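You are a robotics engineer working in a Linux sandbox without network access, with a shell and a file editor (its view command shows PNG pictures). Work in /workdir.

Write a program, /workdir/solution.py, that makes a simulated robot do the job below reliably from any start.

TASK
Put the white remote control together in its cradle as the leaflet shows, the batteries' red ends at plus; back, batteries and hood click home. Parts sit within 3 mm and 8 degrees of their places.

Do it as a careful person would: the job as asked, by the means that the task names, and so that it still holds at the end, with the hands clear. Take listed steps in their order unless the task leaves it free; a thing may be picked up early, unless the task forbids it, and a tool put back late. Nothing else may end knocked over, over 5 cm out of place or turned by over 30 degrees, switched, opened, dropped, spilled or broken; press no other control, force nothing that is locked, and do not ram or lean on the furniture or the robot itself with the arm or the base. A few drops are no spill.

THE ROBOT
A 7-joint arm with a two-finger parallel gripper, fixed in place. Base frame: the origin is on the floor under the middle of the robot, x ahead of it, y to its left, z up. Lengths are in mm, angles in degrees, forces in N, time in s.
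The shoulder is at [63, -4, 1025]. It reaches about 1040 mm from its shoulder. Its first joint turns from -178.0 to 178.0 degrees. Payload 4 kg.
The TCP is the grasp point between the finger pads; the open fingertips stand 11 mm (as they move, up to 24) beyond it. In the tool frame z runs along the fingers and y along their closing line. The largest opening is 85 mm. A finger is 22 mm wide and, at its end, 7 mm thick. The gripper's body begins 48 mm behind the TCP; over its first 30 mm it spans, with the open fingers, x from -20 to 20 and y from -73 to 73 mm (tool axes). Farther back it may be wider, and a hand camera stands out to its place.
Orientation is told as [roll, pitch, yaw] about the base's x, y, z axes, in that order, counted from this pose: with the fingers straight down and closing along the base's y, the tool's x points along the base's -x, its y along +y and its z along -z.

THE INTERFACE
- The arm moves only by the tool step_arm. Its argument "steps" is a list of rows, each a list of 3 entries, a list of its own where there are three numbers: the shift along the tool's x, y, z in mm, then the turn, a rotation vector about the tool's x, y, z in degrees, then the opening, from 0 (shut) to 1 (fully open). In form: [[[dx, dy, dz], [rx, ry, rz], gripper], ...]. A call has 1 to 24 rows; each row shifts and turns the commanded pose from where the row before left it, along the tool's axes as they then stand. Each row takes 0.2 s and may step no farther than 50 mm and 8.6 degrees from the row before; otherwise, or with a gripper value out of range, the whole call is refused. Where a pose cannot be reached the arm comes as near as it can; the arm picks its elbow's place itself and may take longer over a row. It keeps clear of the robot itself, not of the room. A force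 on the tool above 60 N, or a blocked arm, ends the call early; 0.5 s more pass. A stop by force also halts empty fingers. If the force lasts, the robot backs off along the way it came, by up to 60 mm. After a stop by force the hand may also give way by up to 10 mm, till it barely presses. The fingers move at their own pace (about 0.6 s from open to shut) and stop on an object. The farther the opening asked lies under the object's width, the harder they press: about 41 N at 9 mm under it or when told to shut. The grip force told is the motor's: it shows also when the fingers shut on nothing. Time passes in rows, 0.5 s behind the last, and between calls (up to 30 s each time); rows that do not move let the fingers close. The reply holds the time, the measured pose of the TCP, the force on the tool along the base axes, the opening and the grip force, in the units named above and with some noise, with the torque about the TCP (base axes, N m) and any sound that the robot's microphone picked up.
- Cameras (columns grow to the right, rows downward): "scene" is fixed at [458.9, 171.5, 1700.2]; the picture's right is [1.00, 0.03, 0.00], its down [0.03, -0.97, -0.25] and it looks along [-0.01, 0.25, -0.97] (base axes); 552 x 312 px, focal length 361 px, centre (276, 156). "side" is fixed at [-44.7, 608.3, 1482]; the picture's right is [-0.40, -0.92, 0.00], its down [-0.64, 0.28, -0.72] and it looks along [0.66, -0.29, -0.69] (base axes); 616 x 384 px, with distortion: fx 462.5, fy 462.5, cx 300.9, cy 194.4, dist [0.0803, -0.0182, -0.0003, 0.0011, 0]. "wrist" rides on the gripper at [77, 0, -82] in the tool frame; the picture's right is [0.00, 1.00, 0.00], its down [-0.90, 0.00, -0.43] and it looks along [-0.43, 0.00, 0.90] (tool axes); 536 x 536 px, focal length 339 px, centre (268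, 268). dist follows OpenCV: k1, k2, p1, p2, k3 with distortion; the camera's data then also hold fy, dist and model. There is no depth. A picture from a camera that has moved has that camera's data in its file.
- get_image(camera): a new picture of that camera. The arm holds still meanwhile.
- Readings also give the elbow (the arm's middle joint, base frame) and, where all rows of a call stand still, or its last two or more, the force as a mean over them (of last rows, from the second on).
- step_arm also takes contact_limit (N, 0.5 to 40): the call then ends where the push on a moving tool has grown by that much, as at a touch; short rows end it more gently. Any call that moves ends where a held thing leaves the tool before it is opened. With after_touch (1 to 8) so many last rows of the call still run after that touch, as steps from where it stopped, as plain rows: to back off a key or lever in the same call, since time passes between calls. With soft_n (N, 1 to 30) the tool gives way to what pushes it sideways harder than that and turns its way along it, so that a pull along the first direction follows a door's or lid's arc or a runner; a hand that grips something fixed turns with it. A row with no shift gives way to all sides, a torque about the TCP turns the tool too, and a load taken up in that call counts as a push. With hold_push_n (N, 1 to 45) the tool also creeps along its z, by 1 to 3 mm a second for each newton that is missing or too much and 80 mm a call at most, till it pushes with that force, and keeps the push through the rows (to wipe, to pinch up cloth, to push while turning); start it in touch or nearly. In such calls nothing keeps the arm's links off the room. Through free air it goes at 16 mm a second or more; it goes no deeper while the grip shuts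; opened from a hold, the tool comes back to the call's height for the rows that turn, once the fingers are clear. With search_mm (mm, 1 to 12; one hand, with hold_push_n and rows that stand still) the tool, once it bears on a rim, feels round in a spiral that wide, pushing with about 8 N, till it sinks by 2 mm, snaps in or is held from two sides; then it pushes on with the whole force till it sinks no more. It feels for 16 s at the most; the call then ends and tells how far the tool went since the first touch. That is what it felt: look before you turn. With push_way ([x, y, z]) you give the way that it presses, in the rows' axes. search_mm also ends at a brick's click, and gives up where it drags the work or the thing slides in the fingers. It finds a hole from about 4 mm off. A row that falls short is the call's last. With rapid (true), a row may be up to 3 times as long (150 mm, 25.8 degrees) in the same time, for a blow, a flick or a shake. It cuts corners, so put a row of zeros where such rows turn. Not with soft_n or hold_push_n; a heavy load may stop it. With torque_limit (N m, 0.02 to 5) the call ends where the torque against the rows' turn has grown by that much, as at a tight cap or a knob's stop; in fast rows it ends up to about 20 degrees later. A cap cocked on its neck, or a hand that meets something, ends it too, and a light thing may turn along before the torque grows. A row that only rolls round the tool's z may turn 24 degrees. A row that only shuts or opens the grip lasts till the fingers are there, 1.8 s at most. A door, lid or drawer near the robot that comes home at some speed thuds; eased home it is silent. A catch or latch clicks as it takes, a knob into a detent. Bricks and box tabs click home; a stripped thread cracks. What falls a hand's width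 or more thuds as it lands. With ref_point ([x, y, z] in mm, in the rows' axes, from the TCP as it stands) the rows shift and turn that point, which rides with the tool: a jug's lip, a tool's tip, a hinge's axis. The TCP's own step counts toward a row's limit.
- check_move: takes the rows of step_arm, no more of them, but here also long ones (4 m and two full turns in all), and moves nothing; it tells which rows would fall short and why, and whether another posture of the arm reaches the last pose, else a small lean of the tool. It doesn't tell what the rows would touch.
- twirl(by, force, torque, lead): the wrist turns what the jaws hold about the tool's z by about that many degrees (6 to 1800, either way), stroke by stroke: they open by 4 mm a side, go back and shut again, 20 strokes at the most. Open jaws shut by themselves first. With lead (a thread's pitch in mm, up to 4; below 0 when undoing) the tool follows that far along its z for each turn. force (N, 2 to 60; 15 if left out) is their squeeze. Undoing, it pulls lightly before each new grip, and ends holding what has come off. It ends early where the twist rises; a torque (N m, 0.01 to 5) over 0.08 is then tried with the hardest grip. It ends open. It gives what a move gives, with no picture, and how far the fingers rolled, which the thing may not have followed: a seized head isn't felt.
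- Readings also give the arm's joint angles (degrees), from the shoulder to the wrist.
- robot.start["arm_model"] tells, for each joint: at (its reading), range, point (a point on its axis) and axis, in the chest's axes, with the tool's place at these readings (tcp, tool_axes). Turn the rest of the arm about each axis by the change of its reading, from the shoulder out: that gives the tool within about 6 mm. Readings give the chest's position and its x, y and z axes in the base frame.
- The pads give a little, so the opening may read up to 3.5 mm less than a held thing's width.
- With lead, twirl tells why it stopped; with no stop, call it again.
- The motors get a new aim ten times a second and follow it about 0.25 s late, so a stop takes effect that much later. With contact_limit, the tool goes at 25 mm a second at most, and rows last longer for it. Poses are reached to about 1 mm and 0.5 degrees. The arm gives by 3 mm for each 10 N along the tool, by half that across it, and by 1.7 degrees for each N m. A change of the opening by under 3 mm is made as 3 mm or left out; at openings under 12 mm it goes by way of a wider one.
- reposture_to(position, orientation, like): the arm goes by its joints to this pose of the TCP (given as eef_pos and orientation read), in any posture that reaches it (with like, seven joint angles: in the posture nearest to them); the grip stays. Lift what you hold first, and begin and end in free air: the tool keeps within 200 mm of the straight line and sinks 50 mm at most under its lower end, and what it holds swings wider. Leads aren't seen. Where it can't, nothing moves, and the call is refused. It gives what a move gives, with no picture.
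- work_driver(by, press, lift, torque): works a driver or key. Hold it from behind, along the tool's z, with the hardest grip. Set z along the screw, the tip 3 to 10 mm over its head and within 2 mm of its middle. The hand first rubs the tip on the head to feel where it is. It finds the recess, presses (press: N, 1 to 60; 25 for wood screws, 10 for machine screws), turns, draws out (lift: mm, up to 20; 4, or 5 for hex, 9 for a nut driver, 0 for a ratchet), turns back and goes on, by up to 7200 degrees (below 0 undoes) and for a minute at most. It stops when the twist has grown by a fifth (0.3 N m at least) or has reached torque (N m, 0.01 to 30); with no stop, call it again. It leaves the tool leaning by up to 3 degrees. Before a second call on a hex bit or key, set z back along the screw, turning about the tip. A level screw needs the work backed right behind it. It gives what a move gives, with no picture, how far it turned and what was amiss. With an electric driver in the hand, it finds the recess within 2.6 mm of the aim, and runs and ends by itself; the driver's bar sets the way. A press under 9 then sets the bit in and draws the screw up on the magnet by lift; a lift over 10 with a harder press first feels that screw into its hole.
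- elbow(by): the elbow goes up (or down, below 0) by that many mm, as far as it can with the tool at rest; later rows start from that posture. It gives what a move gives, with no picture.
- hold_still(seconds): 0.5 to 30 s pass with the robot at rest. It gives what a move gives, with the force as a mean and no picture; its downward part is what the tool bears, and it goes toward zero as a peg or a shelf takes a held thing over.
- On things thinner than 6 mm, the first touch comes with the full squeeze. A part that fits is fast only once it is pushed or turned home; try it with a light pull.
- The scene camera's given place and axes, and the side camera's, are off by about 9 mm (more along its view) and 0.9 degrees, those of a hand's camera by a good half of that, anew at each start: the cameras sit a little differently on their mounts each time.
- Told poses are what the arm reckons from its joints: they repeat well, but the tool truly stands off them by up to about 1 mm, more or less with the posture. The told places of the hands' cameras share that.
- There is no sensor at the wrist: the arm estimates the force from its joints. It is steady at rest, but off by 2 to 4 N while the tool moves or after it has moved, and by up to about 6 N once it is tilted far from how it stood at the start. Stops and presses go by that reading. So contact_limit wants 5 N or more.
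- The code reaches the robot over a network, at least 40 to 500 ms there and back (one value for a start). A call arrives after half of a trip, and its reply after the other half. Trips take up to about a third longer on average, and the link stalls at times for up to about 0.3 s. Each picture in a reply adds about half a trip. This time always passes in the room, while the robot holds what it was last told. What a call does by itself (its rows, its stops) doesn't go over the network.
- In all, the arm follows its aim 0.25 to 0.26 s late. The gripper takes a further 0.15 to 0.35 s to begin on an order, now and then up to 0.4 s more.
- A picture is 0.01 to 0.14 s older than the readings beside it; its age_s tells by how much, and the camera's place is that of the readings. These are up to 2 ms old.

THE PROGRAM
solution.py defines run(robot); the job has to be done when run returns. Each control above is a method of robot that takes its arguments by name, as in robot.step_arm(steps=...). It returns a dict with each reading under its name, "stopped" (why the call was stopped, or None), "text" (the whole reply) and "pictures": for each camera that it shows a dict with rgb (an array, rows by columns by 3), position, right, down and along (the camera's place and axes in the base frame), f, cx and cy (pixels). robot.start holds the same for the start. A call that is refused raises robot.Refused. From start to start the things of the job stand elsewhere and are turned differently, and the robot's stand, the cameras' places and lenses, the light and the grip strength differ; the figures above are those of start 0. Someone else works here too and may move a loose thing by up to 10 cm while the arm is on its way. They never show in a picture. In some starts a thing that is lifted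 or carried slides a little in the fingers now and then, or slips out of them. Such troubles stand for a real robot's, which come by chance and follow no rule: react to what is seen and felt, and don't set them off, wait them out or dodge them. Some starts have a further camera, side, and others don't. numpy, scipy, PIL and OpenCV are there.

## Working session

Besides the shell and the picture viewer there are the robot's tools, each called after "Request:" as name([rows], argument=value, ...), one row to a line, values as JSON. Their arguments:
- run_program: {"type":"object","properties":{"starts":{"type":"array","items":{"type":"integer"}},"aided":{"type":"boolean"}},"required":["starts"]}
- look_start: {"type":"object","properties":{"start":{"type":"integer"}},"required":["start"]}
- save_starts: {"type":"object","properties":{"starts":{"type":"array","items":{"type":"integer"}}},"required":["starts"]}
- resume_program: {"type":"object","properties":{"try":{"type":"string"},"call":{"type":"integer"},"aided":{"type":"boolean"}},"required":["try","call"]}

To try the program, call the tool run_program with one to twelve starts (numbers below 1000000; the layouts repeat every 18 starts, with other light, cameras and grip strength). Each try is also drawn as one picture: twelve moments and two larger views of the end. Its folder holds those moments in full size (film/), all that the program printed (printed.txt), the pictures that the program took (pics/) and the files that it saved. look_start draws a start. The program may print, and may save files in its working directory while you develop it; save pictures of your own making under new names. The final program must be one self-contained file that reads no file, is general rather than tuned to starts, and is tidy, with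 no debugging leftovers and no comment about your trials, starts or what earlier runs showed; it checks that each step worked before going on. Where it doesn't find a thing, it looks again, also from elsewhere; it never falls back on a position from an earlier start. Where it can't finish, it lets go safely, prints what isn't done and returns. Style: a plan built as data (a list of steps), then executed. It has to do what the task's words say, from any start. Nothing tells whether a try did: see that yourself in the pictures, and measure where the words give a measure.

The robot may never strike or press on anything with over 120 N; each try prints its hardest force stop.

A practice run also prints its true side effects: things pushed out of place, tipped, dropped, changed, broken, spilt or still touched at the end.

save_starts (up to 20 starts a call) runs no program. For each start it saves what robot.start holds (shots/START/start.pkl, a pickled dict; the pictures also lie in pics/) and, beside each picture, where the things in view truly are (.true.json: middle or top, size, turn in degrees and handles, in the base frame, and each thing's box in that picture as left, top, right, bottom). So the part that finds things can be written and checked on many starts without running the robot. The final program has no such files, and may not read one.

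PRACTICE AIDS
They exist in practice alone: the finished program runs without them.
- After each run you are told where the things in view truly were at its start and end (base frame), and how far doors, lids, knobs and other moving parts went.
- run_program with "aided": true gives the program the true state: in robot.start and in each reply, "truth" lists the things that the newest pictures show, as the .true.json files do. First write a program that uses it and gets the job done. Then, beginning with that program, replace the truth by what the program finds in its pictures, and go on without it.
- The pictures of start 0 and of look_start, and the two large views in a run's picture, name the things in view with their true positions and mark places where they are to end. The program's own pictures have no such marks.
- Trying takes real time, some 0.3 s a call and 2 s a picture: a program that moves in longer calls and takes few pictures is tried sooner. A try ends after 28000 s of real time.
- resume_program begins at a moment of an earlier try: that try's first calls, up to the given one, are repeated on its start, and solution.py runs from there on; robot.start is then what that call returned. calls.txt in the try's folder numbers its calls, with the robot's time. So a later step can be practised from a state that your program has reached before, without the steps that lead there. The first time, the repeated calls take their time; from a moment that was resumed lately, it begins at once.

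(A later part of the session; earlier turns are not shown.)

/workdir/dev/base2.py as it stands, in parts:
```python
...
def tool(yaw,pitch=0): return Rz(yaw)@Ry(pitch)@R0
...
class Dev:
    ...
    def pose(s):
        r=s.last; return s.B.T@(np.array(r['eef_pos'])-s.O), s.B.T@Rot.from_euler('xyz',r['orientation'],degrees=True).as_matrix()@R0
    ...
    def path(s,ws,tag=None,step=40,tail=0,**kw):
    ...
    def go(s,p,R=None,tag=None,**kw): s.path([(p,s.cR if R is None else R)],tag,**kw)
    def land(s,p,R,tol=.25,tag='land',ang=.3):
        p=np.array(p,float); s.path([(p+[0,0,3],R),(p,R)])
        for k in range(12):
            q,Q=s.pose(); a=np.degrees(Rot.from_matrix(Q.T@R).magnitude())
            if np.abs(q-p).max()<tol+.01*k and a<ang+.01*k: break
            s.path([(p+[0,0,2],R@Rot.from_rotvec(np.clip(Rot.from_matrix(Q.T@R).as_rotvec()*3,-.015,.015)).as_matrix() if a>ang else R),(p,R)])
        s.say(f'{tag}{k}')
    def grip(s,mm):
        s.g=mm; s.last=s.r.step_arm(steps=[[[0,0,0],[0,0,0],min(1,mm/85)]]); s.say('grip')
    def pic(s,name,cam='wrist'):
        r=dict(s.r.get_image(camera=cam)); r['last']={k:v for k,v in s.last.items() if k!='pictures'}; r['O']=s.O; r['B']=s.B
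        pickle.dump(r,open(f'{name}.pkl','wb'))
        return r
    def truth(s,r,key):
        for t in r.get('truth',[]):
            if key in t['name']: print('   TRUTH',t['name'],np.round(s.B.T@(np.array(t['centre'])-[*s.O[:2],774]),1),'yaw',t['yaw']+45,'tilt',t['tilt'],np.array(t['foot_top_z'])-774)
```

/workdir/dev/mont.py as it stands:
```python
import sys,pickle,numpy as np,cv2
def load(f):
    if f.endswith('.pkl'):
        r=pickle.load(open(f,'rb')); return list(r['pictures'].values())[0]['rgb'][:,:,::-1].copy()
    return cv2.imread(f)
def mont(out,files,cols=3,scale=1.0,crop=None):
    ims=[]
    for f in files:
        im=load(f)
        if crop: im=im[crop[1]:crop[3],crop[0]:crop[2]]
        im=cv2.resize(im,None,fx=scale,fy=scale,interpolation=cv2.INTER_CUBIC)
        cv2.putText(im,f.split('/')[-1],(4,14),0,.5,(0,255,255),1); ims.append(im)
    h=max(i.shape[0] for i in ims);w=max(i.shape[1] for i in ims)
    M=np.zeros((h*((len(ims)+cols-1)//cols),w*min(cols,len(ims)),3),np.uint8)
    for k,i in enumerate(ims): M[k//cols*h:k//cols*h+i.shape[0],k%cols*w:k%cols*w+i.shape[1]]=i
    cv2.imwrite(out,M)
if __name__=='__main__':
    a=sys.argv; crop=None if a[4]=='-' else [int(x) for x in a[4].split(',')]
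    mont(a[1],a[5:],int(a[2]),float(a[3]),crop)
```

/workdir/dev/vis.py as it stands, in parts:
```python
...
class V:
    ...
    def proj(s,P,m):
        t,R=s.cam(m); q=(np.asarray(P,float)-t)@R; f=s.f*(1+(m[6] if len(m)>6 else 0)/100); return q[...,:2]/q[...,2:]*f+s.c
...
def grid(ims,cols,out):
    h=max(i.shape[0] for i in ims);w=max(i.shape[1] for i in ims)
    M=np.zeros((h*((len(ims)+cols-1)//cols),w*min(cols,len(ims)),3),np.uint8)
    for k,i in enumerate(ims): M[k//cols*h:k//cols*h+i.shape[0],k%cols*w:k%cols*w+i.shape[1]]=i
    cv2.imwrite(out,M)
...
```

```bash
cd /workdir && R=$(ls -d runs/* | tail -1); cat $R/printed.txt | cut -c1-170; python3 dev/mont.py pics/m.png 4 1.4 100,180,436,500 $R/{rocker,mat,circuit,window}_{grip,held,over,done}.pkl
```

```text
[land6] t=12.2 p=[-210.29 -104.88   34.4 ] tip=12.94 e=[ -0.   -0.1 -90.1] F=[-0.2  0.1  0.2] gap=44.4 gf=0.1
[grip] t=13.4 p=[-210.22 -104.81   34.5 ] tip=11.67 e=[ -0.   -0.1 -90.1] F=[-0.1  0.1  0.2] gap=31.9 gf=19.0
[lift] t=14.5 p=[-210.36 -104.67   70.4 ] tip=47.57 e=[ -0.   -0.1 -90.1] F=[-0.8  1.6 -0.2] gap=31.9 gf=18.7
   TRUTH round blue rocker [-209.5 -105.4   47. ] yaw 0.0 tilt 0 [44. 51.]
[land8] t=25.4 p=[-5.44  0.41 43.  ] tip=20.17 e=[  0.    0.  -90.1] F=[-1.1  0.9  0.2] gap=31.9 gf=18.5
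[down] t=27.5 p=[-5.59  0.69 36.9 ] tip=14.07 e=[  0.    0.1 -90.1] F=[-0.3 -0.4  4.7] gap=31.9 gf=18.1
[grip] t=29.1 p=[-5.66  0.62 36.9 ] tip=14.69 e=[  0.    0.  -90.1] F=[-0.4  0.5  0.7] gap=38.9 gf=0.1
   TRUTH round blue rocker [-5.2 -0.  13. ] yaw 0.0 tilt 0 [10. 16.]
[land4] t=38.0 p=[-125.65 -104.95   34.4 ] tip=13.96 e=[-0.  -0.1  0. ] F=[-0.1  0.4  0.4] gap=50.9 gf=0.0
[grip] t=39.2 p=[-125.72 -104.6    34.5 ] tip=11.92 e=[0.1 0.  0.1] F=[-0.8  0.7  1. ] gap=34.8 gf=0.5
[lift] t=40.1 p=[-125.09 -105.23   70.  ] tip=47.42 e=[ 0.1 -0.1  0. ] F=[-0.8  1.8 -0.5] gap=34.8 gf=0.1
   TRUTH black key mat [-125.4 -103.3   11. ] yaw 0.0 tilt 0 [ 8. 14.]
[land2] t=45.1 p=[46.39  0.2  46.2 ] tip=23.62 e=[ 0.1 -0.1  0. ] F=[-0.6  0.8 -0.4] gap=34.8 gf=0.0
[down] t=47.0 p=[46.17  0.83 43.3 ] tip=20.72 e=[ 0.1 -0.1  0. ] F=[-1.3  0.1  5.2] gap=34.8 gf=0.8
[land3] t=51.0 p=[46.6   0.41 43.8 ] tip=21.22 e=[ 0.1 -0.1  0.1] F=[-2.   1.1 -0.6] gap=34.8 gf=0.0
[grip] t=52.0 p=[46.81  0.48 43.8 ] tip=22.41 e=[ 0.1 -0.1  0. ] F=[-2.1  1.1 -0.5] gap=44.9 gf=0.0
   TRUTH black key mat [-125.4 -103.3   11. ] yaw 0.0 tilt 0 [ 8. 14.]
[land0] t=55.8 p=[-185.83    5.01   33.3 ] tip=12.86 e=[ 0.  -0.1  0.1] F=[-0.1 -0.6  0.4] gap=50.9 gf=0.0
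[grip] t=57.2 p=[-185.76    5.22   33.6 ] tip=11.02 e=[ 0.1 -0.1  0.1] F=[-0.9 -0.1  0.4] gap=34.8 gf=0.0
[lift] t=58.1 p=[-185.19    5.08   70.1 ] tip=47.52 e=[0.1 0.  0. ] F=[-0.1 -1.2 -0.2] gap=34.8 gf=0.1
   TRUTH green circuit board [-184.8    9.9   15. ] yaw 1.0 tilt 0 [12. 18.]
[land0] t=61.0 p=[25.17  0.34 46.1 ] tip=23.52 e=[-0.  -0.1  0. ] F=[-0.5  1.1  0. ] gap=34.8 gf=0.0
[down] t=62.8 p=[25.1   0.69 43.8 ] tip=21.22 e=[-0.  -0.1  0. ] F=[-0.5  0.6 -0.5] gap=34.8 gf=0.0 stopped in row 5: the force on the tool changed by as much as was aske
[land1] t=64.8 p=[24.89  0.48 44.3 ] tip=21.72 e=[ 0.1 -0.1  0.1] F=[ 0.4  0.9 -0.9] gap=34.8 gf=0.0
[grip] t=66.1 p=[24.96  0.41 44.3 ] tip=22.91 e=[ 0.1 -0.1  0.1] F=[ 0.4  0.9 -0.8] gap=44.9 gf=0.1
   TRUTH green circuit board [-184.8    9.9   15. ] yaw 1.0 tilt 0 [12. 18.]
[land2] t=72.9 p=[139.58   5.43  39.8 ] tip=16.10 e=[  0.   -0.1 -90. ] F=[-0.8  0.4 -0.9] gap=14.9 gf=0.1
[grip] t=74.1 p=[139.51   5.36  39.8 ] tip=16.08 e=[  0.   -0.1 -90. ] F=[-0.9  0.4 -0.9] gap=2.4 gf=34.2
[lift] t=75.0 p=[139.02   5.01  69.8 ] tip=46.08 e=[  0.   -0.1 -90. ] F=[-0.5  1.1  0.1] gap=2.4 gf=34.1
   TRUTH red window [139.8   4.9  45. ] yaw 0.0 tilt 1 [39. 51.]
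[land7] t=84.0 p=[81.39  0.41 53.7 ] tip=29.98 e=[  0.   -0.1 -90. ] F=[-0.7  0.1 -0.9] gap=2.4 gf=34.2
[down] t=87.0 p=[81.46  0.91 45.7 ] tip=21.98 e=[  0.   -0.1 -90. ] F=[-0.8 -0.6 -0.1] gap=2.4 gf=34.5 stopped in row 10: the force on the tool changed by as much as was 
[grip] t=88.3 p=[81.46  0.91 45.7 ] tip=21.98 e=[  0.   -0.1 -90. ] F=[-0.8 -0.5 -0.5] gap=13.9 gf=0.0
   TRUTH red window [81.8  0.7 20. ] yaw 0.0 tilt 0 [14. 26.]
```

View /workdir/pics/m.png

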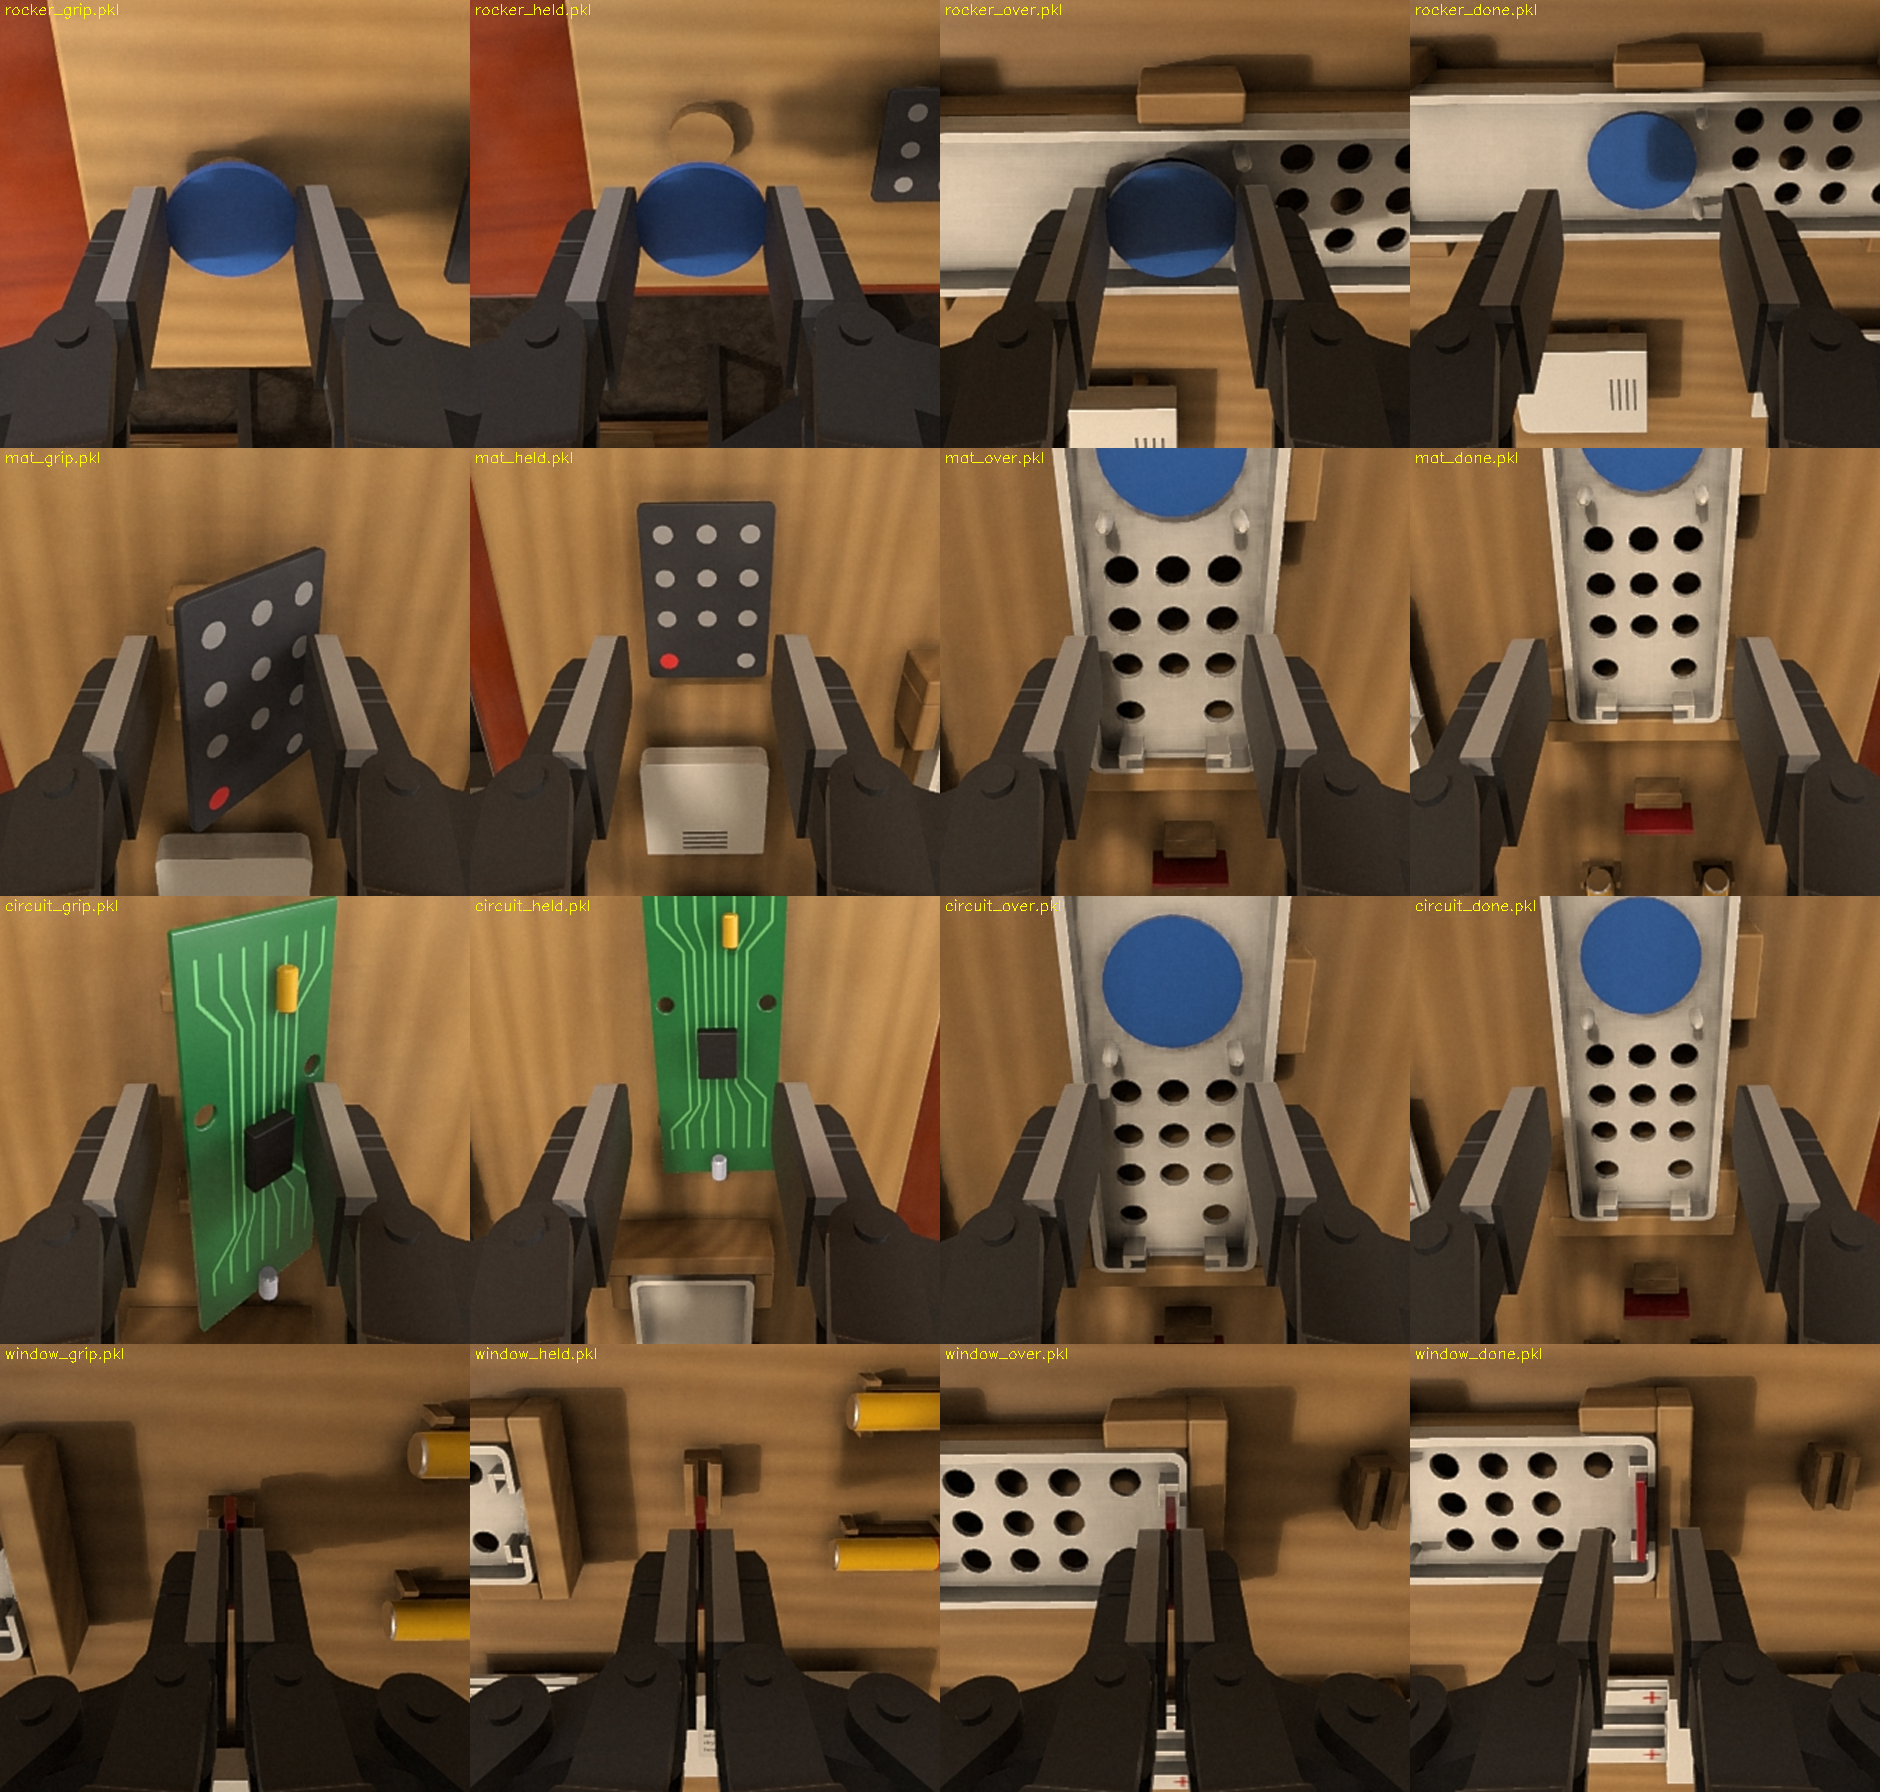

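```bash
cd /workdir && cat > /tmp/c5.py <<'E'
import sys; sys.path.insert(0,'/workdir/dev')
from vis import *
par,m,pert=pickle.load(open('/workdir/dev/cal4.pkl','rb'))
R0=np.diag([-1.,1,-1])
def E(g): return np.interp(g,[0,10,20,32.4,39,48.5,60.5,72,85.2],[23.7,23.8,23.6,22.8,22.2,20.9,18.6,15.5,10.8])
ims=[]
for f in ['006_start4/gap85','006_start4/gap39','009_start4/rocker_grip','009_start4/mat_grip']:
    v=V('/workdir/runs/'+f+'.pkl'); l=v.r['last']; B,O=v.r['B'],v.r['O']
    p=B.T@(np.array(l['eef_pos'])-O); R=B.T@Rot.from_euler('xyz',l['orientation'],degrees=True).as_matrix()@R0; g=l['finger_gap']
    k=6; im=cv2.resize(v.rgb[:,:,::-1],None,fx=k,fy=k,interpolation=cv2.INTER_CUBIC); im=(255*(im/255.)**.6).astype(np.uint8)
    for x in (-11,11):
        for dy in (0,7):
            for dz in (0,-5):
                q=v.proj(p+R@[x,g/2+dy,E(g)+dz],m); cv2.circle(im,tuple(((q+.5)*k).astype(int)),3,(0,255,0) if dz==0 else (0,0,255),-1)
    c=(v.proj(p+R@[0,g/2,E(g)],m)*k).astype(int); ims.append(im[c[1]-250:c[1]+350,c[0]-200:c[0]+280])
grid(ims,4,'/workdir/pics/m.png')
E
python3 /tmp/c5.py
```

```text
(no output)
```

View /workdir/pics/m.png

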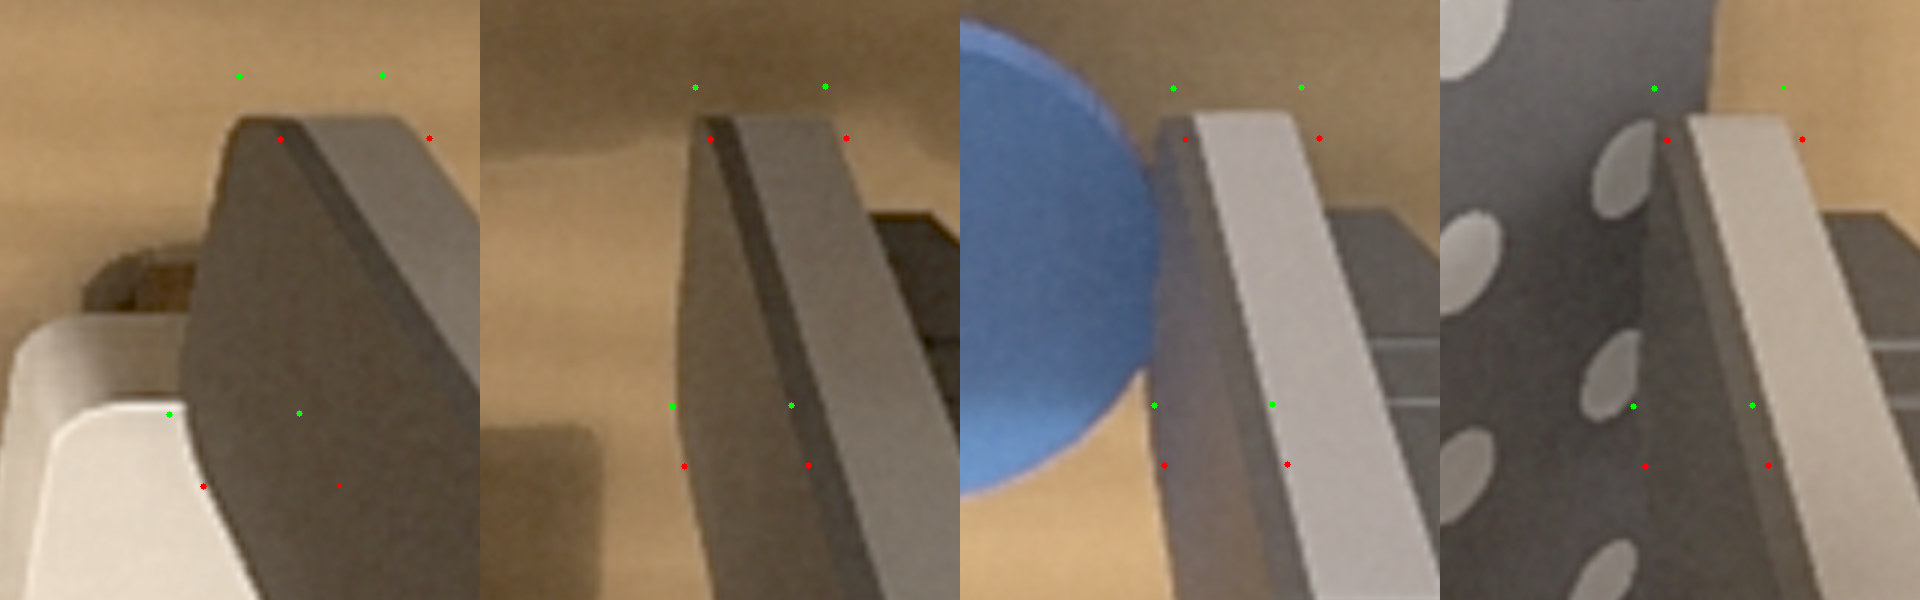

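```bash
cd /workdir && cat > dev/e6.py <<'E'
def run(robot):
    d=Dev(robot,O=[413.66,385.36,774.5])
    d.go([-100,-60,120],tool(0))
    R=tool(0)
    for nm,xy,top in (('mat',[-125.45,-104.79],14.3),('circuit',[-185.69,5.19],13.4)):
        w=38.8
        for k,(depth,pre,under) in enumerate([(7,6,2),(5,6,2),(4,6,2),(3,6,2),(2.2,6,2),(1.5,6,2),(3,12,4),(2.2,6,4)]):
            print('==',nm,depth,pre,under)
            d.g=w+pre; d.go([*xy,55],R); d.land([*xy,top-depth+E(w)],R,tol=.35); d.grip(w-under); d.path([],'wait',tail=3)
            ok=d.last['grip_force']>5
            d.go(d.cp+[0,0,6],tag='lift'); r=d.pic(f'{nm}{k}'); d.truth(r,nm)
            d.go(d.cp-[0,0,6]); d.grip(w+8); d.go([*xy,55],R)
            if not ok:
                r=d.pic('x'); t=[t for t in r['truth'] if nm in t['name']][0]; xy=(d.B.T@(np.array(t['centre'])-d.O))[:2]+[-.6,.4]
E
cat dev/base2.py dev/e6.py > solution.py
```

```text
(no output)
```

Request:
run_program(starts=[4], aided=true)

```text
start 4: the program ran to its end; ended at 162 s after 175 calls; force stops 0; side effects: none; picture: runs/010_start4/film.png
truly, at the start (base frame, mm): round blue rocker middle [191.0, 460.0, 785.0], turned -45.0 degrees; black key mat middle [251.0, 400.0, 785.0], turned -45.0 degrees; green circuit board middle [286.0, 520.0, 789.0], turned -45.0 degrees; red window middle [516.0, 290.0, 788.0], turned -45.0 degrees; back shell middle [431.0, 226.0, 787.0], turned -45.0 degrees; yellow battery middle [544.0, 226.0, 785.0], turned -45.0 degrees; yellow battery middle [580.0, 262.0, 785.0], turned -45.0 degrees; white battery hood middle [318.0, 332.0, 784.0], turned -45.0 degrees; front shell middle [414.0, 385.0, 791.0], turned -45.0 degrees; thick cradle board middle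 [382.0, 354.0, 766.0], turned -45.0 degrees
truly, at the end (base frame, mm): round blue rocker middle [191.0, 460.0, 785.0], turned -45.0 degrees; black key mat middle [247.0, 395.0, 785.0], turned -48.0 degrees; green circuit board middle [292.0, 526.0, 789.0], turned -45.0 degrees; red window middle [516.0, 290.0, 788.0], turned -45.0 degrees; back shell middle [431.0, 226.0, 787.0], turned -45.0 degrees; yellow battery middle [544.0, 226.0, 785.0], turned -45.0 degrees; yellow battery middle [580.0, 262.0, 785.0], turned -45.0 degrees; white battery hood middle [318.0, 332.0, 784.0], turned -45.0 degrees; front shell middle [414.0, 385.0, 791.0], turned -45.0 degrees; thick cradle board middle [382.0, 354.0, 766.0], turned -45.0 degrees; remote leaflet middle [584.0, 543.0, 873.0], turned -46.0 degrees; wipe pack lid middle [339.0, 856.0, 790.0], turned to -0.0 degrees (shut 0.0, open 150.0); wet wipe pack middle [339.0, 855.0, 766.0], turned 157.0 degrees; steel flask middle [595.0, 848.0, 846.0], turned 105.0 degrees
truly, parts that move: wipe pack lid turns from 0 (shut) to 150 (open) degrees: -0 at the start, -0 to -0 on the way, -0 at the end
85.47    5.22   33.5 ] tip=11.97 e=[0.1 0.  0. ] F=[-0.4  1.  -1.2] gap=43.9 gf=0.0
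[grip] t=128.2 p=[-185.54    5.29   34.4 ] tip=11.71 e=[-0.1 -0.1  0. ] F=[ 0.9  0.9 -1.1] gap=33.6 gf=0.2 stopped in row 1: the held thing left the tool; the commanded pose is now the measured one
[wait] t=129.4 p=[-185.54    5.29   34.5 ] tip=12.09 e=[-0.2 -0.1  0. ] F=[ 0.8  0.1 -1.3] gap=36.7 gf=0.1
[lift] t=130.2 p=[-185.19    4.94   40.9 ] tip=18.49 e=[-0.2 -0.1  0. ] F=[ 0.1  0.8 -0.9] gap=36.7 gf=0.2
   TRUTH green circuit board [-185.5   13.4   15. ] yaw 1.0 tilt 0 [12. 18.]
[grip] t=132.2 p=[-185.54    5.71   34.4 ] tip=13.27 e=[-0.2 -0.1  0. ] F=[-0.   1.3 -0.5] gap=46.8 gf=0.1
== circuit 1.5 6 2
[land1] t=135.9 p=[-186.89   14.27   34.3 ] tip=13.17 e=[-0.  -0.1  0. ] F=[-0.1 -0.   0. ] gap=46.8 gf=0.0
[grip] t=137.1 p=[-187.03   14.41   35.7 ] tip=13.29 e=[0. 0. 0.] F=[-0.5  0.8  2. ] gap=36.7 gf=0.0
[wait] t=138.3 p=[-187.03   14.41   35.7 ] tip=13.29 e=[0. 0. 0.] F=[-0.5  0.8  2.2] gap=36.7 gf=0.0
[lift] t=139.1 p=[-187.03   14.27   40.1 ] tip=17.69 e=[-0.  -0.1  0. ] F=[-0.4  1.  -0.4] gap=36.7 gf=0.0
   TRUTH green circuit board [-185.5   13.4   15. ] yaw 0.0 tilt 0 [12. 18.]
[grip] t=141.1 p=[-186.96   14.62   34.  ] tip=12.87 e=[0. 0. 0.] F=[-0.7  1.4 -0.7] gap=46.8 gf=0.1
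== circuit 3 12 4
[land2] t=146.3 p=[-185.19   13.28   32.3 ] tip=11.86 e=[0. 0. 0.] F=[ 0.2  1.2 -0.6] gap=50.9 gf=0.1
[grip] t=147.5 p=[-185.19   13.28   32.3 ] tip=10.09 e=[0. 0. 0.] F=[ 0.3  1.1 -0.6] gap=38.9 gf=19.5
[wait] t=148.7 p=[-185.19   13.28   32.3 ] tip=10.09 e=[0. 0. 0.] F=[ 0.2  1.1 -0.6] gap=38.9 gf=19.0
[lift] t=149.4 p=[-185.12   13.07   38.8 ] tip=16.59 e=[0. 0. 0.] F=[ 0.1  0.  -0.6] gap=38.9 gf=19.0
   TRUTH green circuit board [-184.8   12.7   22. ] yaw 0.0 tilt 0 [18. 25.]
[grip] t=152.0 p=[-185.33   13.28   32.4 ] tip=11.34 e=[0. 0. 0.] F=[0.1 0.8 0.3] gap=47.3 gf=0.2
== circuit 2.2 6 4
[land1] t=156.1 p=[-185.4    13.35   33.3 ] tip=11.77 e=[0. 0. 0.] F=[-0.3  0.8  0.2] gap=43.9 gf=0.1
[grip] t=157.2 p=[-185.47   13.28   33.3 ] tip=11.09 e=[0. 0. 0.] F=[-0.3  0.7  0.3] gap=38.9 gf=19.2
[wait] t=158.4 p=[-185.47   13.28   33.3 ] tip=11.09 e=[0. 0. 0.] F=[-0.4  0.8  0.3] gap=38.9 gf=18.5
[lift] t=159.2 p=[-185.26   12.93   39.8 ] tip=17.59 e=[0. 0. 0.] F=[-0.5 -0.4 -0.4] gap=38.9 gf=18.6
   TRUTH green circuit board [-184.8   12.7   22. ] yaw 0.0 tilt 0 [18. 25.]
[grip] t=161.6 p=[-185.47   13.42   33.3 ] tip=12.24 e=[0. 0. 0.] F=[-0.2  0.8 -0.1] gap=47.3 gf=0.0
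```

```bash
cd /workdir && R=$(ls -d runs/* | tail -1); cat $R/printed.txt | grep -E "==|wait|TRUTH" | sed 's/ e=\[[^]]*\]//'| cut -c1-130
```

```text
== mat 7 6 2
[wait] t=8.6 p=[-125.51 -105.09   29.9 ] tip=7.69 F=[-0.5  0.4  0. ] gap=38.9 gf=7.8
   TRUTH black key mat [-125.4 -104.7   18. ] yaw 0.0 tilt 1 [14. 21.]
== mat 5 6 2
[wait] t=19.9 p=[-125.37 -104.81   31.7 ] tip=9.49 F=[-0.   1.3  0.5] gap=38.9 gf=8.1
   TRUTH black key mat [-125.4 -104.7   17. ] yaw 0.0 tilt 1 [14. 21.]
== mat 4 6 2
[wait] t=32.1 p=[-125.37 -104.67   32.4 ] tip=10.19 F=[ 0.1 -0.5 -0.3] gap=38.9 gf=10.8
   TRUTH black key mat [-125.4 -104.7   17. ] yaw 0.0 tilt 0 [14. 20.]
== mat 3 6 2
[wait] t=42.4 p=[-125.79 -104.67   33.8 ] tip=11.59 F=[-0.3 -0.4 -0.5] gap=38.9 gf=10.9
   TRUTH black key mat [-125.4 -104.7   18. ] yaw 0.0 tilt 0 [14. 21.]
== mat 2.2 6 2
[wait] t=50.7 p=[-125.16 -104.88   34.1 ] tip=11.89 F=[0.4 0.8 0.8] gap=38.9 gf=8.1
   TRUTH black key mat [-125.4 -104.7   18. ] yaw 0.0 tilt 1 [14. 21.]
== mat 1.5 6 2
[wait] t=60.2 p=[-125.65 -105.37   36.  ] tip=13.64 F=[-0.4 -1.6  2.5] gap=37.2 gf=3.4
   TRUTH black key mat [-125.4 -104.7   11. ] yaw 0.0 tilt 0 [ 8. 14.]
== mat 3 12 4
[wait] t=69.6 p=[-126.08 -104.38   33.3 ] tip=11.09 F=[ 0.8 -0.5 -0.8] gap=38.9 gf=15.7
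   TRUTH black key mat [-125.4 -104.7   18. ] yaw 0.0 tilt 1 [14. 21.]
== mat 2.2 6 4
[wait] t=82.0 p=[-125.94 -105.23   34.  ] tip=11.26 F=[-0.7 -1.8 -0.7] gap=33.1 gf=1.3
   TRUTH black key mat [-125.4 -108.9   11. ] yaw -2.0 tilt 0 [ 8. 14.]
== circuit 7 6 2
[wait] t=90.8 p=[-185.76    5.5    28.6 ] tip=6.39 F=[-0.4 -0.1  0.5] gap=38.9 gf=17.5
   TRUTH green circuit board [-184.8    4.2   22. ] yaw 0.0 tilt 0 [19. 25.]
== circuit 5 6 2
[wait] t=100.3 p=[-185.9     5.08   30.5 ] tip=8.29 F=[-0.7  1.3  0.6] gap=38.9 gf=17.8
   TRUTH green circuit board [-184.8    5.6   21. ] yaw 0.0 tilt 0 [18. 25.]
== circuit 4 6 2
[wait] t=108.6 p=[-185.76    5.08   32.2 ] tip=9.99 F=[-0.1  0.1 -0.8] gap=38.9 gf=17.9
   TRUTH green circuit board [-185.5    4.9   21. ] yaw 0.0 tilt 0 [18. 24.]
== circuit 3 6 2
[wait] t=118.7 p=[-185.69    5.43   32.8 ] tip=10.59 F=[0.1 0.6 0.7] gap=38.9 gf=18.6
   TRUTH green circuit board [-185.5    4.9   21. ] yaw 0.0 tilt 0 [18. 24.]
== circuit 2.2 6 2
[wait] t=129.4 p=[-185.54    5.29   34.5 ] tip=12.09 F=[ 0.8  0.1 -1.3] gap=36.7 gf=0.1
   TRUTH green circuit board [-185.5   13.4   15. ] yaw 1.0 tilt 0 [12. 18.]
== circuit 1.5 6 2
[wait] t=138.3 p=[-187.03   14.41   35.7 ] tip=13.29 F=[-0.5  0.8  2.2] gap=36.7 gf=0.0
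   TRUTH green circuit board [-185.5   13.4   15. ] yaw 0.0 tilt 0 [12. 18.]
== circuit 3 12 4
[wait] t=148.7 p=[-185.19   13.28   32.3 ] tip=10.09 F=[ 0.2  1.1 -0.6] gap=38.9 gf=19.0
   TRUTH green circuit board [-184.8   12.7   22. ] yaw 0.0 tilt 0 [18. 25.]
== circuit 2.2 6 4
[wait] t=158.4 p=[-185.47   13.28   33.3 ] tip=11.09 F=[-0.4  0.8  0.3] gap=38.9 gf=18.5
   TRUTH green circuit board [-184.8   12.7   22. ] yaw 0.0 tilt 0 [18. 25.]
```

```bash
cd /workdir && cat > dev/e5.py <<'E'
def run(robot):
    d=Dev(robot,O=[413.66,385.36,774.5])
    off=np.array([-.6,.46,0])
    def pick(nm,xy,yaw,w,tip,under=4):
        print('=====',nm)
        R=tool(yaw); d.g=min(85,w+10); d.go([*xy,75],R); d.land([*xy,tip+E(w)],R,tol=.3); d.grip(max(0,w-under)); d.go([*xy,70],tag='lift'); d.truth(d.pic(nm+'_held'),nm.strip('12'))
    def look(nm,xy,yaw):
        d.go(d.cp+[0,0,20]); d.go([*xy,65],tool(yaw)); d.truth(d.pic(nm+'_done'),nm.strip('12'))
    d.go([-100,-60,120],tool(-90))
    pick('rocker',(-210.55,-104.87),-90,32,11.0)
    T=np.array([-5,0,0])+off
    d.go(T+[0,0,70]); d.land(T+[0,0,20+E(32)],tool(-90))
    d.go(T+[0,0,12+E(32)],step=1.2,contact_limit=6,tag='down'); d.grip(39); look('rocker',T[:2],-90)
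    pick('mat',(-125.45,-104.79),0,38.8,10.7)
    T=np.array([47,0,0])+off
    d.go(T+[0,0,70]); d.land(T+[0,0,21.5+E(39)],tool(0),tol=.2); d.pic('mat_over'); d.grip(45); look('mat',T[:2],0)
    pick('circuit',(-185.69,5.19),0,38.8,10)
    T=np.array([12+13.66,0,0])+off
    d.go(T+[0,0,70]); d.land(T+[0,0,24+E(39)],tool(0))
    d.go(T+[0,0,18+E(39)],step=1.2,contact_limit=6,tag='down'); z=d.pose()[0][2]
    d.land(T+[0,0,z+.4],tool(0),tol=.2);d.pic('circuit_over'); d.grip(45); look('circuit',T[:2],0)
    pick('window',(139.5,5.5),-90,2.6,16)
    T=np.array([82.1,0,0])+off
    d.go(T+[0,0,70]); d.land(T+[0,0,30+E(3)],tool(-90),tol=.2)
    d.go(T+[0,0,19+E(3)],step=1.2,contact_limit=6,tag='down'); d.pic('window_over'); d.grip(14); look('window',T[:2],-90)
    pick('back',(124.49+10,-99.37),0,48,13,under=9)
    T=np.array([10,0,0])+off
    d.go([134,-99,80]); d.go(T+[0,0,80]); d.land(T+[0,0,33+E(48)],tool(0),tol=.2,ang=.15); d.pic('back_over')
    d.go(T+[0,0,18+E(48)],step=1.2,contact_limit=6,tag='down'); d.truth(d.pic('back_low'),'back')
    for k in range(6): d.go(d.cp-[0,0,2],tag='push')
    d.truth(d.pic('back_pushed'),'back'); d.go(d.cp+[0,0,9],tag='ease'); d.grip(58); look('back',(-60,0),0)
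E
cat dev/base2.py dev/e5.py > solution.py
```

```text
(no output)
```

Request:
run_program(starts=[4], aided=true)

```text
start 4: the program ran to its end; ended at 117 s after 113 calls; force stops 0; side effects: none; picture: runs/011_start4/film.png
truly, at the start (base frame, mm): round blue rocker middle [191.0, 460.0, 785.0], turned -45.0 degrees; black key mat middle [251.0, 400.0, 785.0], turned -45.0 degrees; green circuit board middle [286.0, 520.0, 789.0], turned -45.0 degrees; red window middle [516.0, 290.0, 788.0], turned -45.0 degrees; back shell middle [431.0, 226.0, 787.0], turned -45.0 degrees; yellow battery middle [544.0, 226.0, 785.0], turned -45.0 degrees; yellow battery middle [580.0, 262.0, 785.0], turned -45.0 degrees; white battery hood middle [318.0, 332.0, 784.0], turned -45.0 degrees; front shell middle [414.0, 385.0, 791.0], turned -45.0 degrees; thick cradle board middle [382.0, 354.0, 766.0], turned -45.0 degrees
truly, at the end (base frame, mm): round blue rocker middle [410.0, 390.0, 787.0], turned -45.0 degrees; black key mat middle [446.0, 353.0, 787.0], turned -45.0 degrees; green circuit board middle [431.0, 368.0, 794.0], turned -45.0 degrees; red window middle [472.0, 327.0, 794.0], turned -45.0 degrees; back shell middle [414.0, 386.0, 800.0], turned -45.0 degrees; yellow battery middle [544.0, 226.0, 785.0], turned -45.0 degrees; yellow battery middle [580.0, 262.0, 785.0], turned -45.0 degrees; white battery hood middle [318.0, 332.0, 784.0], turned -45.0 degrees; front shell middle [414.0, 386.0, 791.0], turned -45.0 degrees; thick cradle board middle [382.0, 354.0, 766.0], turned -45.0 degrees; remote leaflet middle [584.0, 543.0, 873.0], turned -46.0 degrees; wipe pack lid middle [339.0, 856.0, 790.0], turned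 to -0.0 degrees (shut 0.0, open 150.0); wet wipe pack middle [339.0, 855.0, 766.0], turned 157.0 degrees
truly, parts that move: wipe pack lid turns from 0 (shut) to 150 (open) degrees: -0 at the start, -0 to -0 on the way, -0 at the end
grip] t=70.9 p=[139.51   5.36  39.6 ] tip=15.88 e=[ -0.1   0.1 -90. ] F=[-0.8  0.1  0.8] gap=2.4 gf=34.5
[lift] t=71.7 p=[139.3    5.71  70.1 ] tip=46.38 e=[ -0.1   0.2 -90. ] F=[-0.   0.8 -0.7] gap=2.4 gf=34.4
   TRUTH red window [139.8   4.9  45. ] yaw 0.0 tilt 2 [39. 51.]
[land5] t=78.8 p=[81.39  0.41 53.6 ] tip=29.88 e=[ -0.1   0.2 -90. ] F=[-0.1 -0.3 -0.9] gap=2.4 gf=34.0
[down] t=81.6 p=[81.39 -0.01 46.2 ] tip=22.48 e=[ -0.1   0.2 -90. ] F=[0.1 0.3 0.8] gap=2.4 gf=34.1 stopped in row 10: the force on the tool changed by as much as was asked; the commanded pose now lies on the row's line, as far along as the tool got
[grip] t=82.9 p=[81.46  0.2  46.5 ] tip=22.78 e=[ -0.1   0.2 -90. ] F=[-0.   0.8  0.5] gap=13.9 gf=0.0
   TRUTH red window [82.5 -0.  20. ] yaw 0.0 tilt 0 [14. 26.]
===== back
[land2] t=90.5 p=[134.63 -99.5   33.8 ] tip=14.78 e=[ 0.1  0.  -0.1] F=[-0.8  1.3  0. ] gap=58.3 gf=0.0
[grip] t=92.3 p=[134.63 -99.5   33.8 ] tip=12.83 e=[ 0.1  0.  -0.1] F=[-0.7  1.3  0. ] gap=48.0 gf=39.4
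[lift] t=93.3 p=[134.42 -99.43  70.  ] tip=49.03 e=[0.1 0.  0. ] F=[ 0.1 -0.6 -0.6] gap=48.0 gf=39.1
   TRUTH back shell [124.2 -99.7  49. ] yaw 0.0 tilt 0 [42. 57.]
[land8] t=104.4 p=[ 9.26  0.41 54.  ] tip=33.03 e=[0.2 0.  0. ] F=[-0.7  0.4  0.3] gap=48.0 gf=39.7
[down] t=107.3 p=[ 9.19  0.48 46.2 ] tip=25.23 e=[0.1 0.  0. ] F=[0.3 0.3 0.6] gap=48.0 gf=39.1 stopped in row 11: the force on the tool changed by as much as was asked; the commanded pose now lies on the row's line, as far along as the tool got
   TRUTH back shell [-0.2  0.7 26. ] yaw 0.0 tilt 0 [18. 33.]
[push] t=108.2 p=[ 9.12  0.83 46.1 ] tip=25.13 e=[0.1 0.1 0. ] F=[0.3 0.  3.5] gap=48.0 gf=39.9
[push] t=109.0 p=[ 9.19  1.19 46.1 ] tip=25.13 e=[0.1 0.1 0. ] F=[ 0.4 -1.3  7.4] gap=48.0 gf=40.1
[push] t=109.8 p=[ 9.19  1.19 46.1 ] tip=25.13 e=[0.1 0.1 0. ] F=[ 0.3 -1.  10.3] gap=48.0 gf=39.5
[push] t=110.6 p=[ 9.12  1.26 46.  ] tip=25.03 e=[0.1 0.1 0. ] F=[ 0.5 -2.1 13.8] gap=48.0 gf=39.6
[push] t=111.3 p=[ 9.05  1.33 46.  ] tip=25.03 e=[0.2 0.1 0. ] F=[ 0.6 -3.3 17.4] gap=48.0 gf=39.6
[push] t=112.1 p=[ 9.05  1.33 45.9 ] tip=24.93 e=[ 0.2  0.  -0.1] F=[ 0.6 -4.6 20.9] gap=48.0 gf=39.4
   TRUTH back shell [-0.2  0.7 25. ] yaw 0.0 tilt 0 [18. 33.]
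[ease] t=113.0 p=[ 9.05  1.19 46.2 ] tip=25.23 e=[0.1 0.  0. ] F=[0.2 0.4 5.3] gap=48.0 gf=38.9
[grip] t=114.6 p=[ 9.05  1.05 46.2 ] tip=27.14 e=[0.1 0.  0. ] F=[-0.1  0.2 -0.1] gap=58.1 gf=0.0
   TRUTH back shell [-0.2  0.7 26. ] yaw 0.0 tilt 0 [18. 33.]
```

```bash
cd /workdir && R=$(ls -d runs/* | tail -1); cat $R/printed.txt | sed 's/ e=\[[^]]*\]//' | cut -c1-150 | head -32; python3 dev/mont.py pics/m.png 4 1.4 100,100,436,450 $R/{mat,circuit,window,back}_{over,done}.pkl
```

```text
===== rocker
[land3] t=9.4 p=[-210.29 -104.74   33.6 ] tip=11.88 F=[-0.4  0.6 -0.6] gap=42.5 gf=0.1
[grip] t=10.6 p=[-210.29 -104.17   34.6 ] tip=11.77 F=[-0.2  0.2  2.4] gap=31.9 gf=18.1
[lift] t=11.4 p=[-210.29 -105.16   70.9 ] tip=48.07 F=[-0.6  0.4 -0.6] gap=31.9 gf=18.4
   TRUTH round blue rocker [-209.5 -105.4   48. ] yaw 0.0 tilt 0 [45. 51.]
[land5] t=19.2 p=[-5.3   0.55 43.1 ] tip=20.27 F=[-0.6  1.2 -0.4] gap=31.9 gf=18.4
[down] t=21.5 p=[-5.16  0.83 37.3 ] tip=14.47 F=[-0.9  0.4  1. ] gap=31.9 gf=18.3 stopped in row 7: the force on the tool changed by as much as was as
[grip] t=22.7 p=[-5.23  0.76 37.2 ] tip=14.99 F=[-1.   0.4  0.5] gap=38.9 gf=0.1
   TRUTH round blue rocker [-4.5  0.7 13. ] yaw 0.0 tilt 0 [10. 16.]
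===== mat
[land1] t=29.3 p=[-125.58 -104.74   32.9 ] tip=12.04 F=[-0.1 -0.6 -1. ] gap=48.7 gf=0.0
[grip] t=30.5 p=[-125.65 -104.67   33.  ] tip=10.81 F=[-0.5 -0.6 -0.8] gap=39.1 gf=16.3
[lift] t=31.3 p=[-125.65 -104.38   70.6 ] tip=48.41 F=[-1.6 -1.3  0.5] gap=39.1 gf=15.6
   TRUTH black key mat [-125.4 -104.7   49. ] yaw 0.0 tilt 0 [46. 52.]
[land4] t=38.6 p=[46.6   0.27 43.7 ] tip=21.49 F=[-0.6  1.1 -1.1] gap=38.9 gf=19.3
[grip] t=40.2 p=[46.53  0.2  43.8 ] tip=22.43 F=[-0.6  1.1 -1. ] gap=45.1 gf=0.1
   TRUTH black key mat [47.2 -0.  13. ] yaw 0.0 tilt 0 [10. 16.]
===== circuit
[land2] t=46.8 p=[-185.83    5.29   32.5 ] tip=11.73 F=[-0.9  0.4  0. ] gap=49.2 gf=0.1
[grip] t=47.9 p=[-185.83    5.29   32.4 ] tip=10.21 F=[-0.9  0.4  0. ] gap=39.1 gf=19.1
[lift] t=48.7 p=[-185.83    5.01   70.9 ] tip=48.71 F=[-1.2 -0.6 -0.4] gap=39.1 gf=19.3
   TRUTH green circuit board [-185.5    4.9   54. ] yaw 0.0 tilt 0 [51. 57.]
[land2] t=53.5 p=[25.1   0.69 46.3 ] tip=24.09 F=[ 0.1  0.8 -0.5] gap=38.9 gf=18.9
[down] t=55.7 p=[25.03  1.05 43.3 ] tip=21.09 F=[-0.1  0.7  0.3] gap=38.9 gf=18.8 stopped in row 6: the force on the tool changed by as much as was as
[land5] t=61.6 p=[25.03  0.48 43.6 ] tip=21.39 F=[ 0.3  1.  -1.2] gap=38.9 gf=19.4
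[grip] t=62.9 p=[24.96  0.41 43.6 ] tip=22.23 F=[ 0.3  0.8 -1.1] gap=45.1 gf=0.1
   TRUTH green circuit board [26. -0. 20.] yaw 0.0 tilt 0 [16. 23.]
===== window
[land1] t=69.5 p=[139.58   5.43  39.6 ] tip=15.84 F=[-0.9  0.2  0.8] gap=12.0 gf=0.0
[grip] t=70.9 p=[139.51   5.36  39.6 ] tip=15.88 F=[-0.8  0.1  0.8] gap=2.4 gf=34.5
[lift] t=71.7 p=[139.3    5.71  70.1 ] tip=46.38 F=[-0.   0.8 -0.7] gap=2.4 gf=34.4
   TRUTH red window [139.8   4.9  45. ] yaw 0.0 tilt 2 [39. 51.]
```

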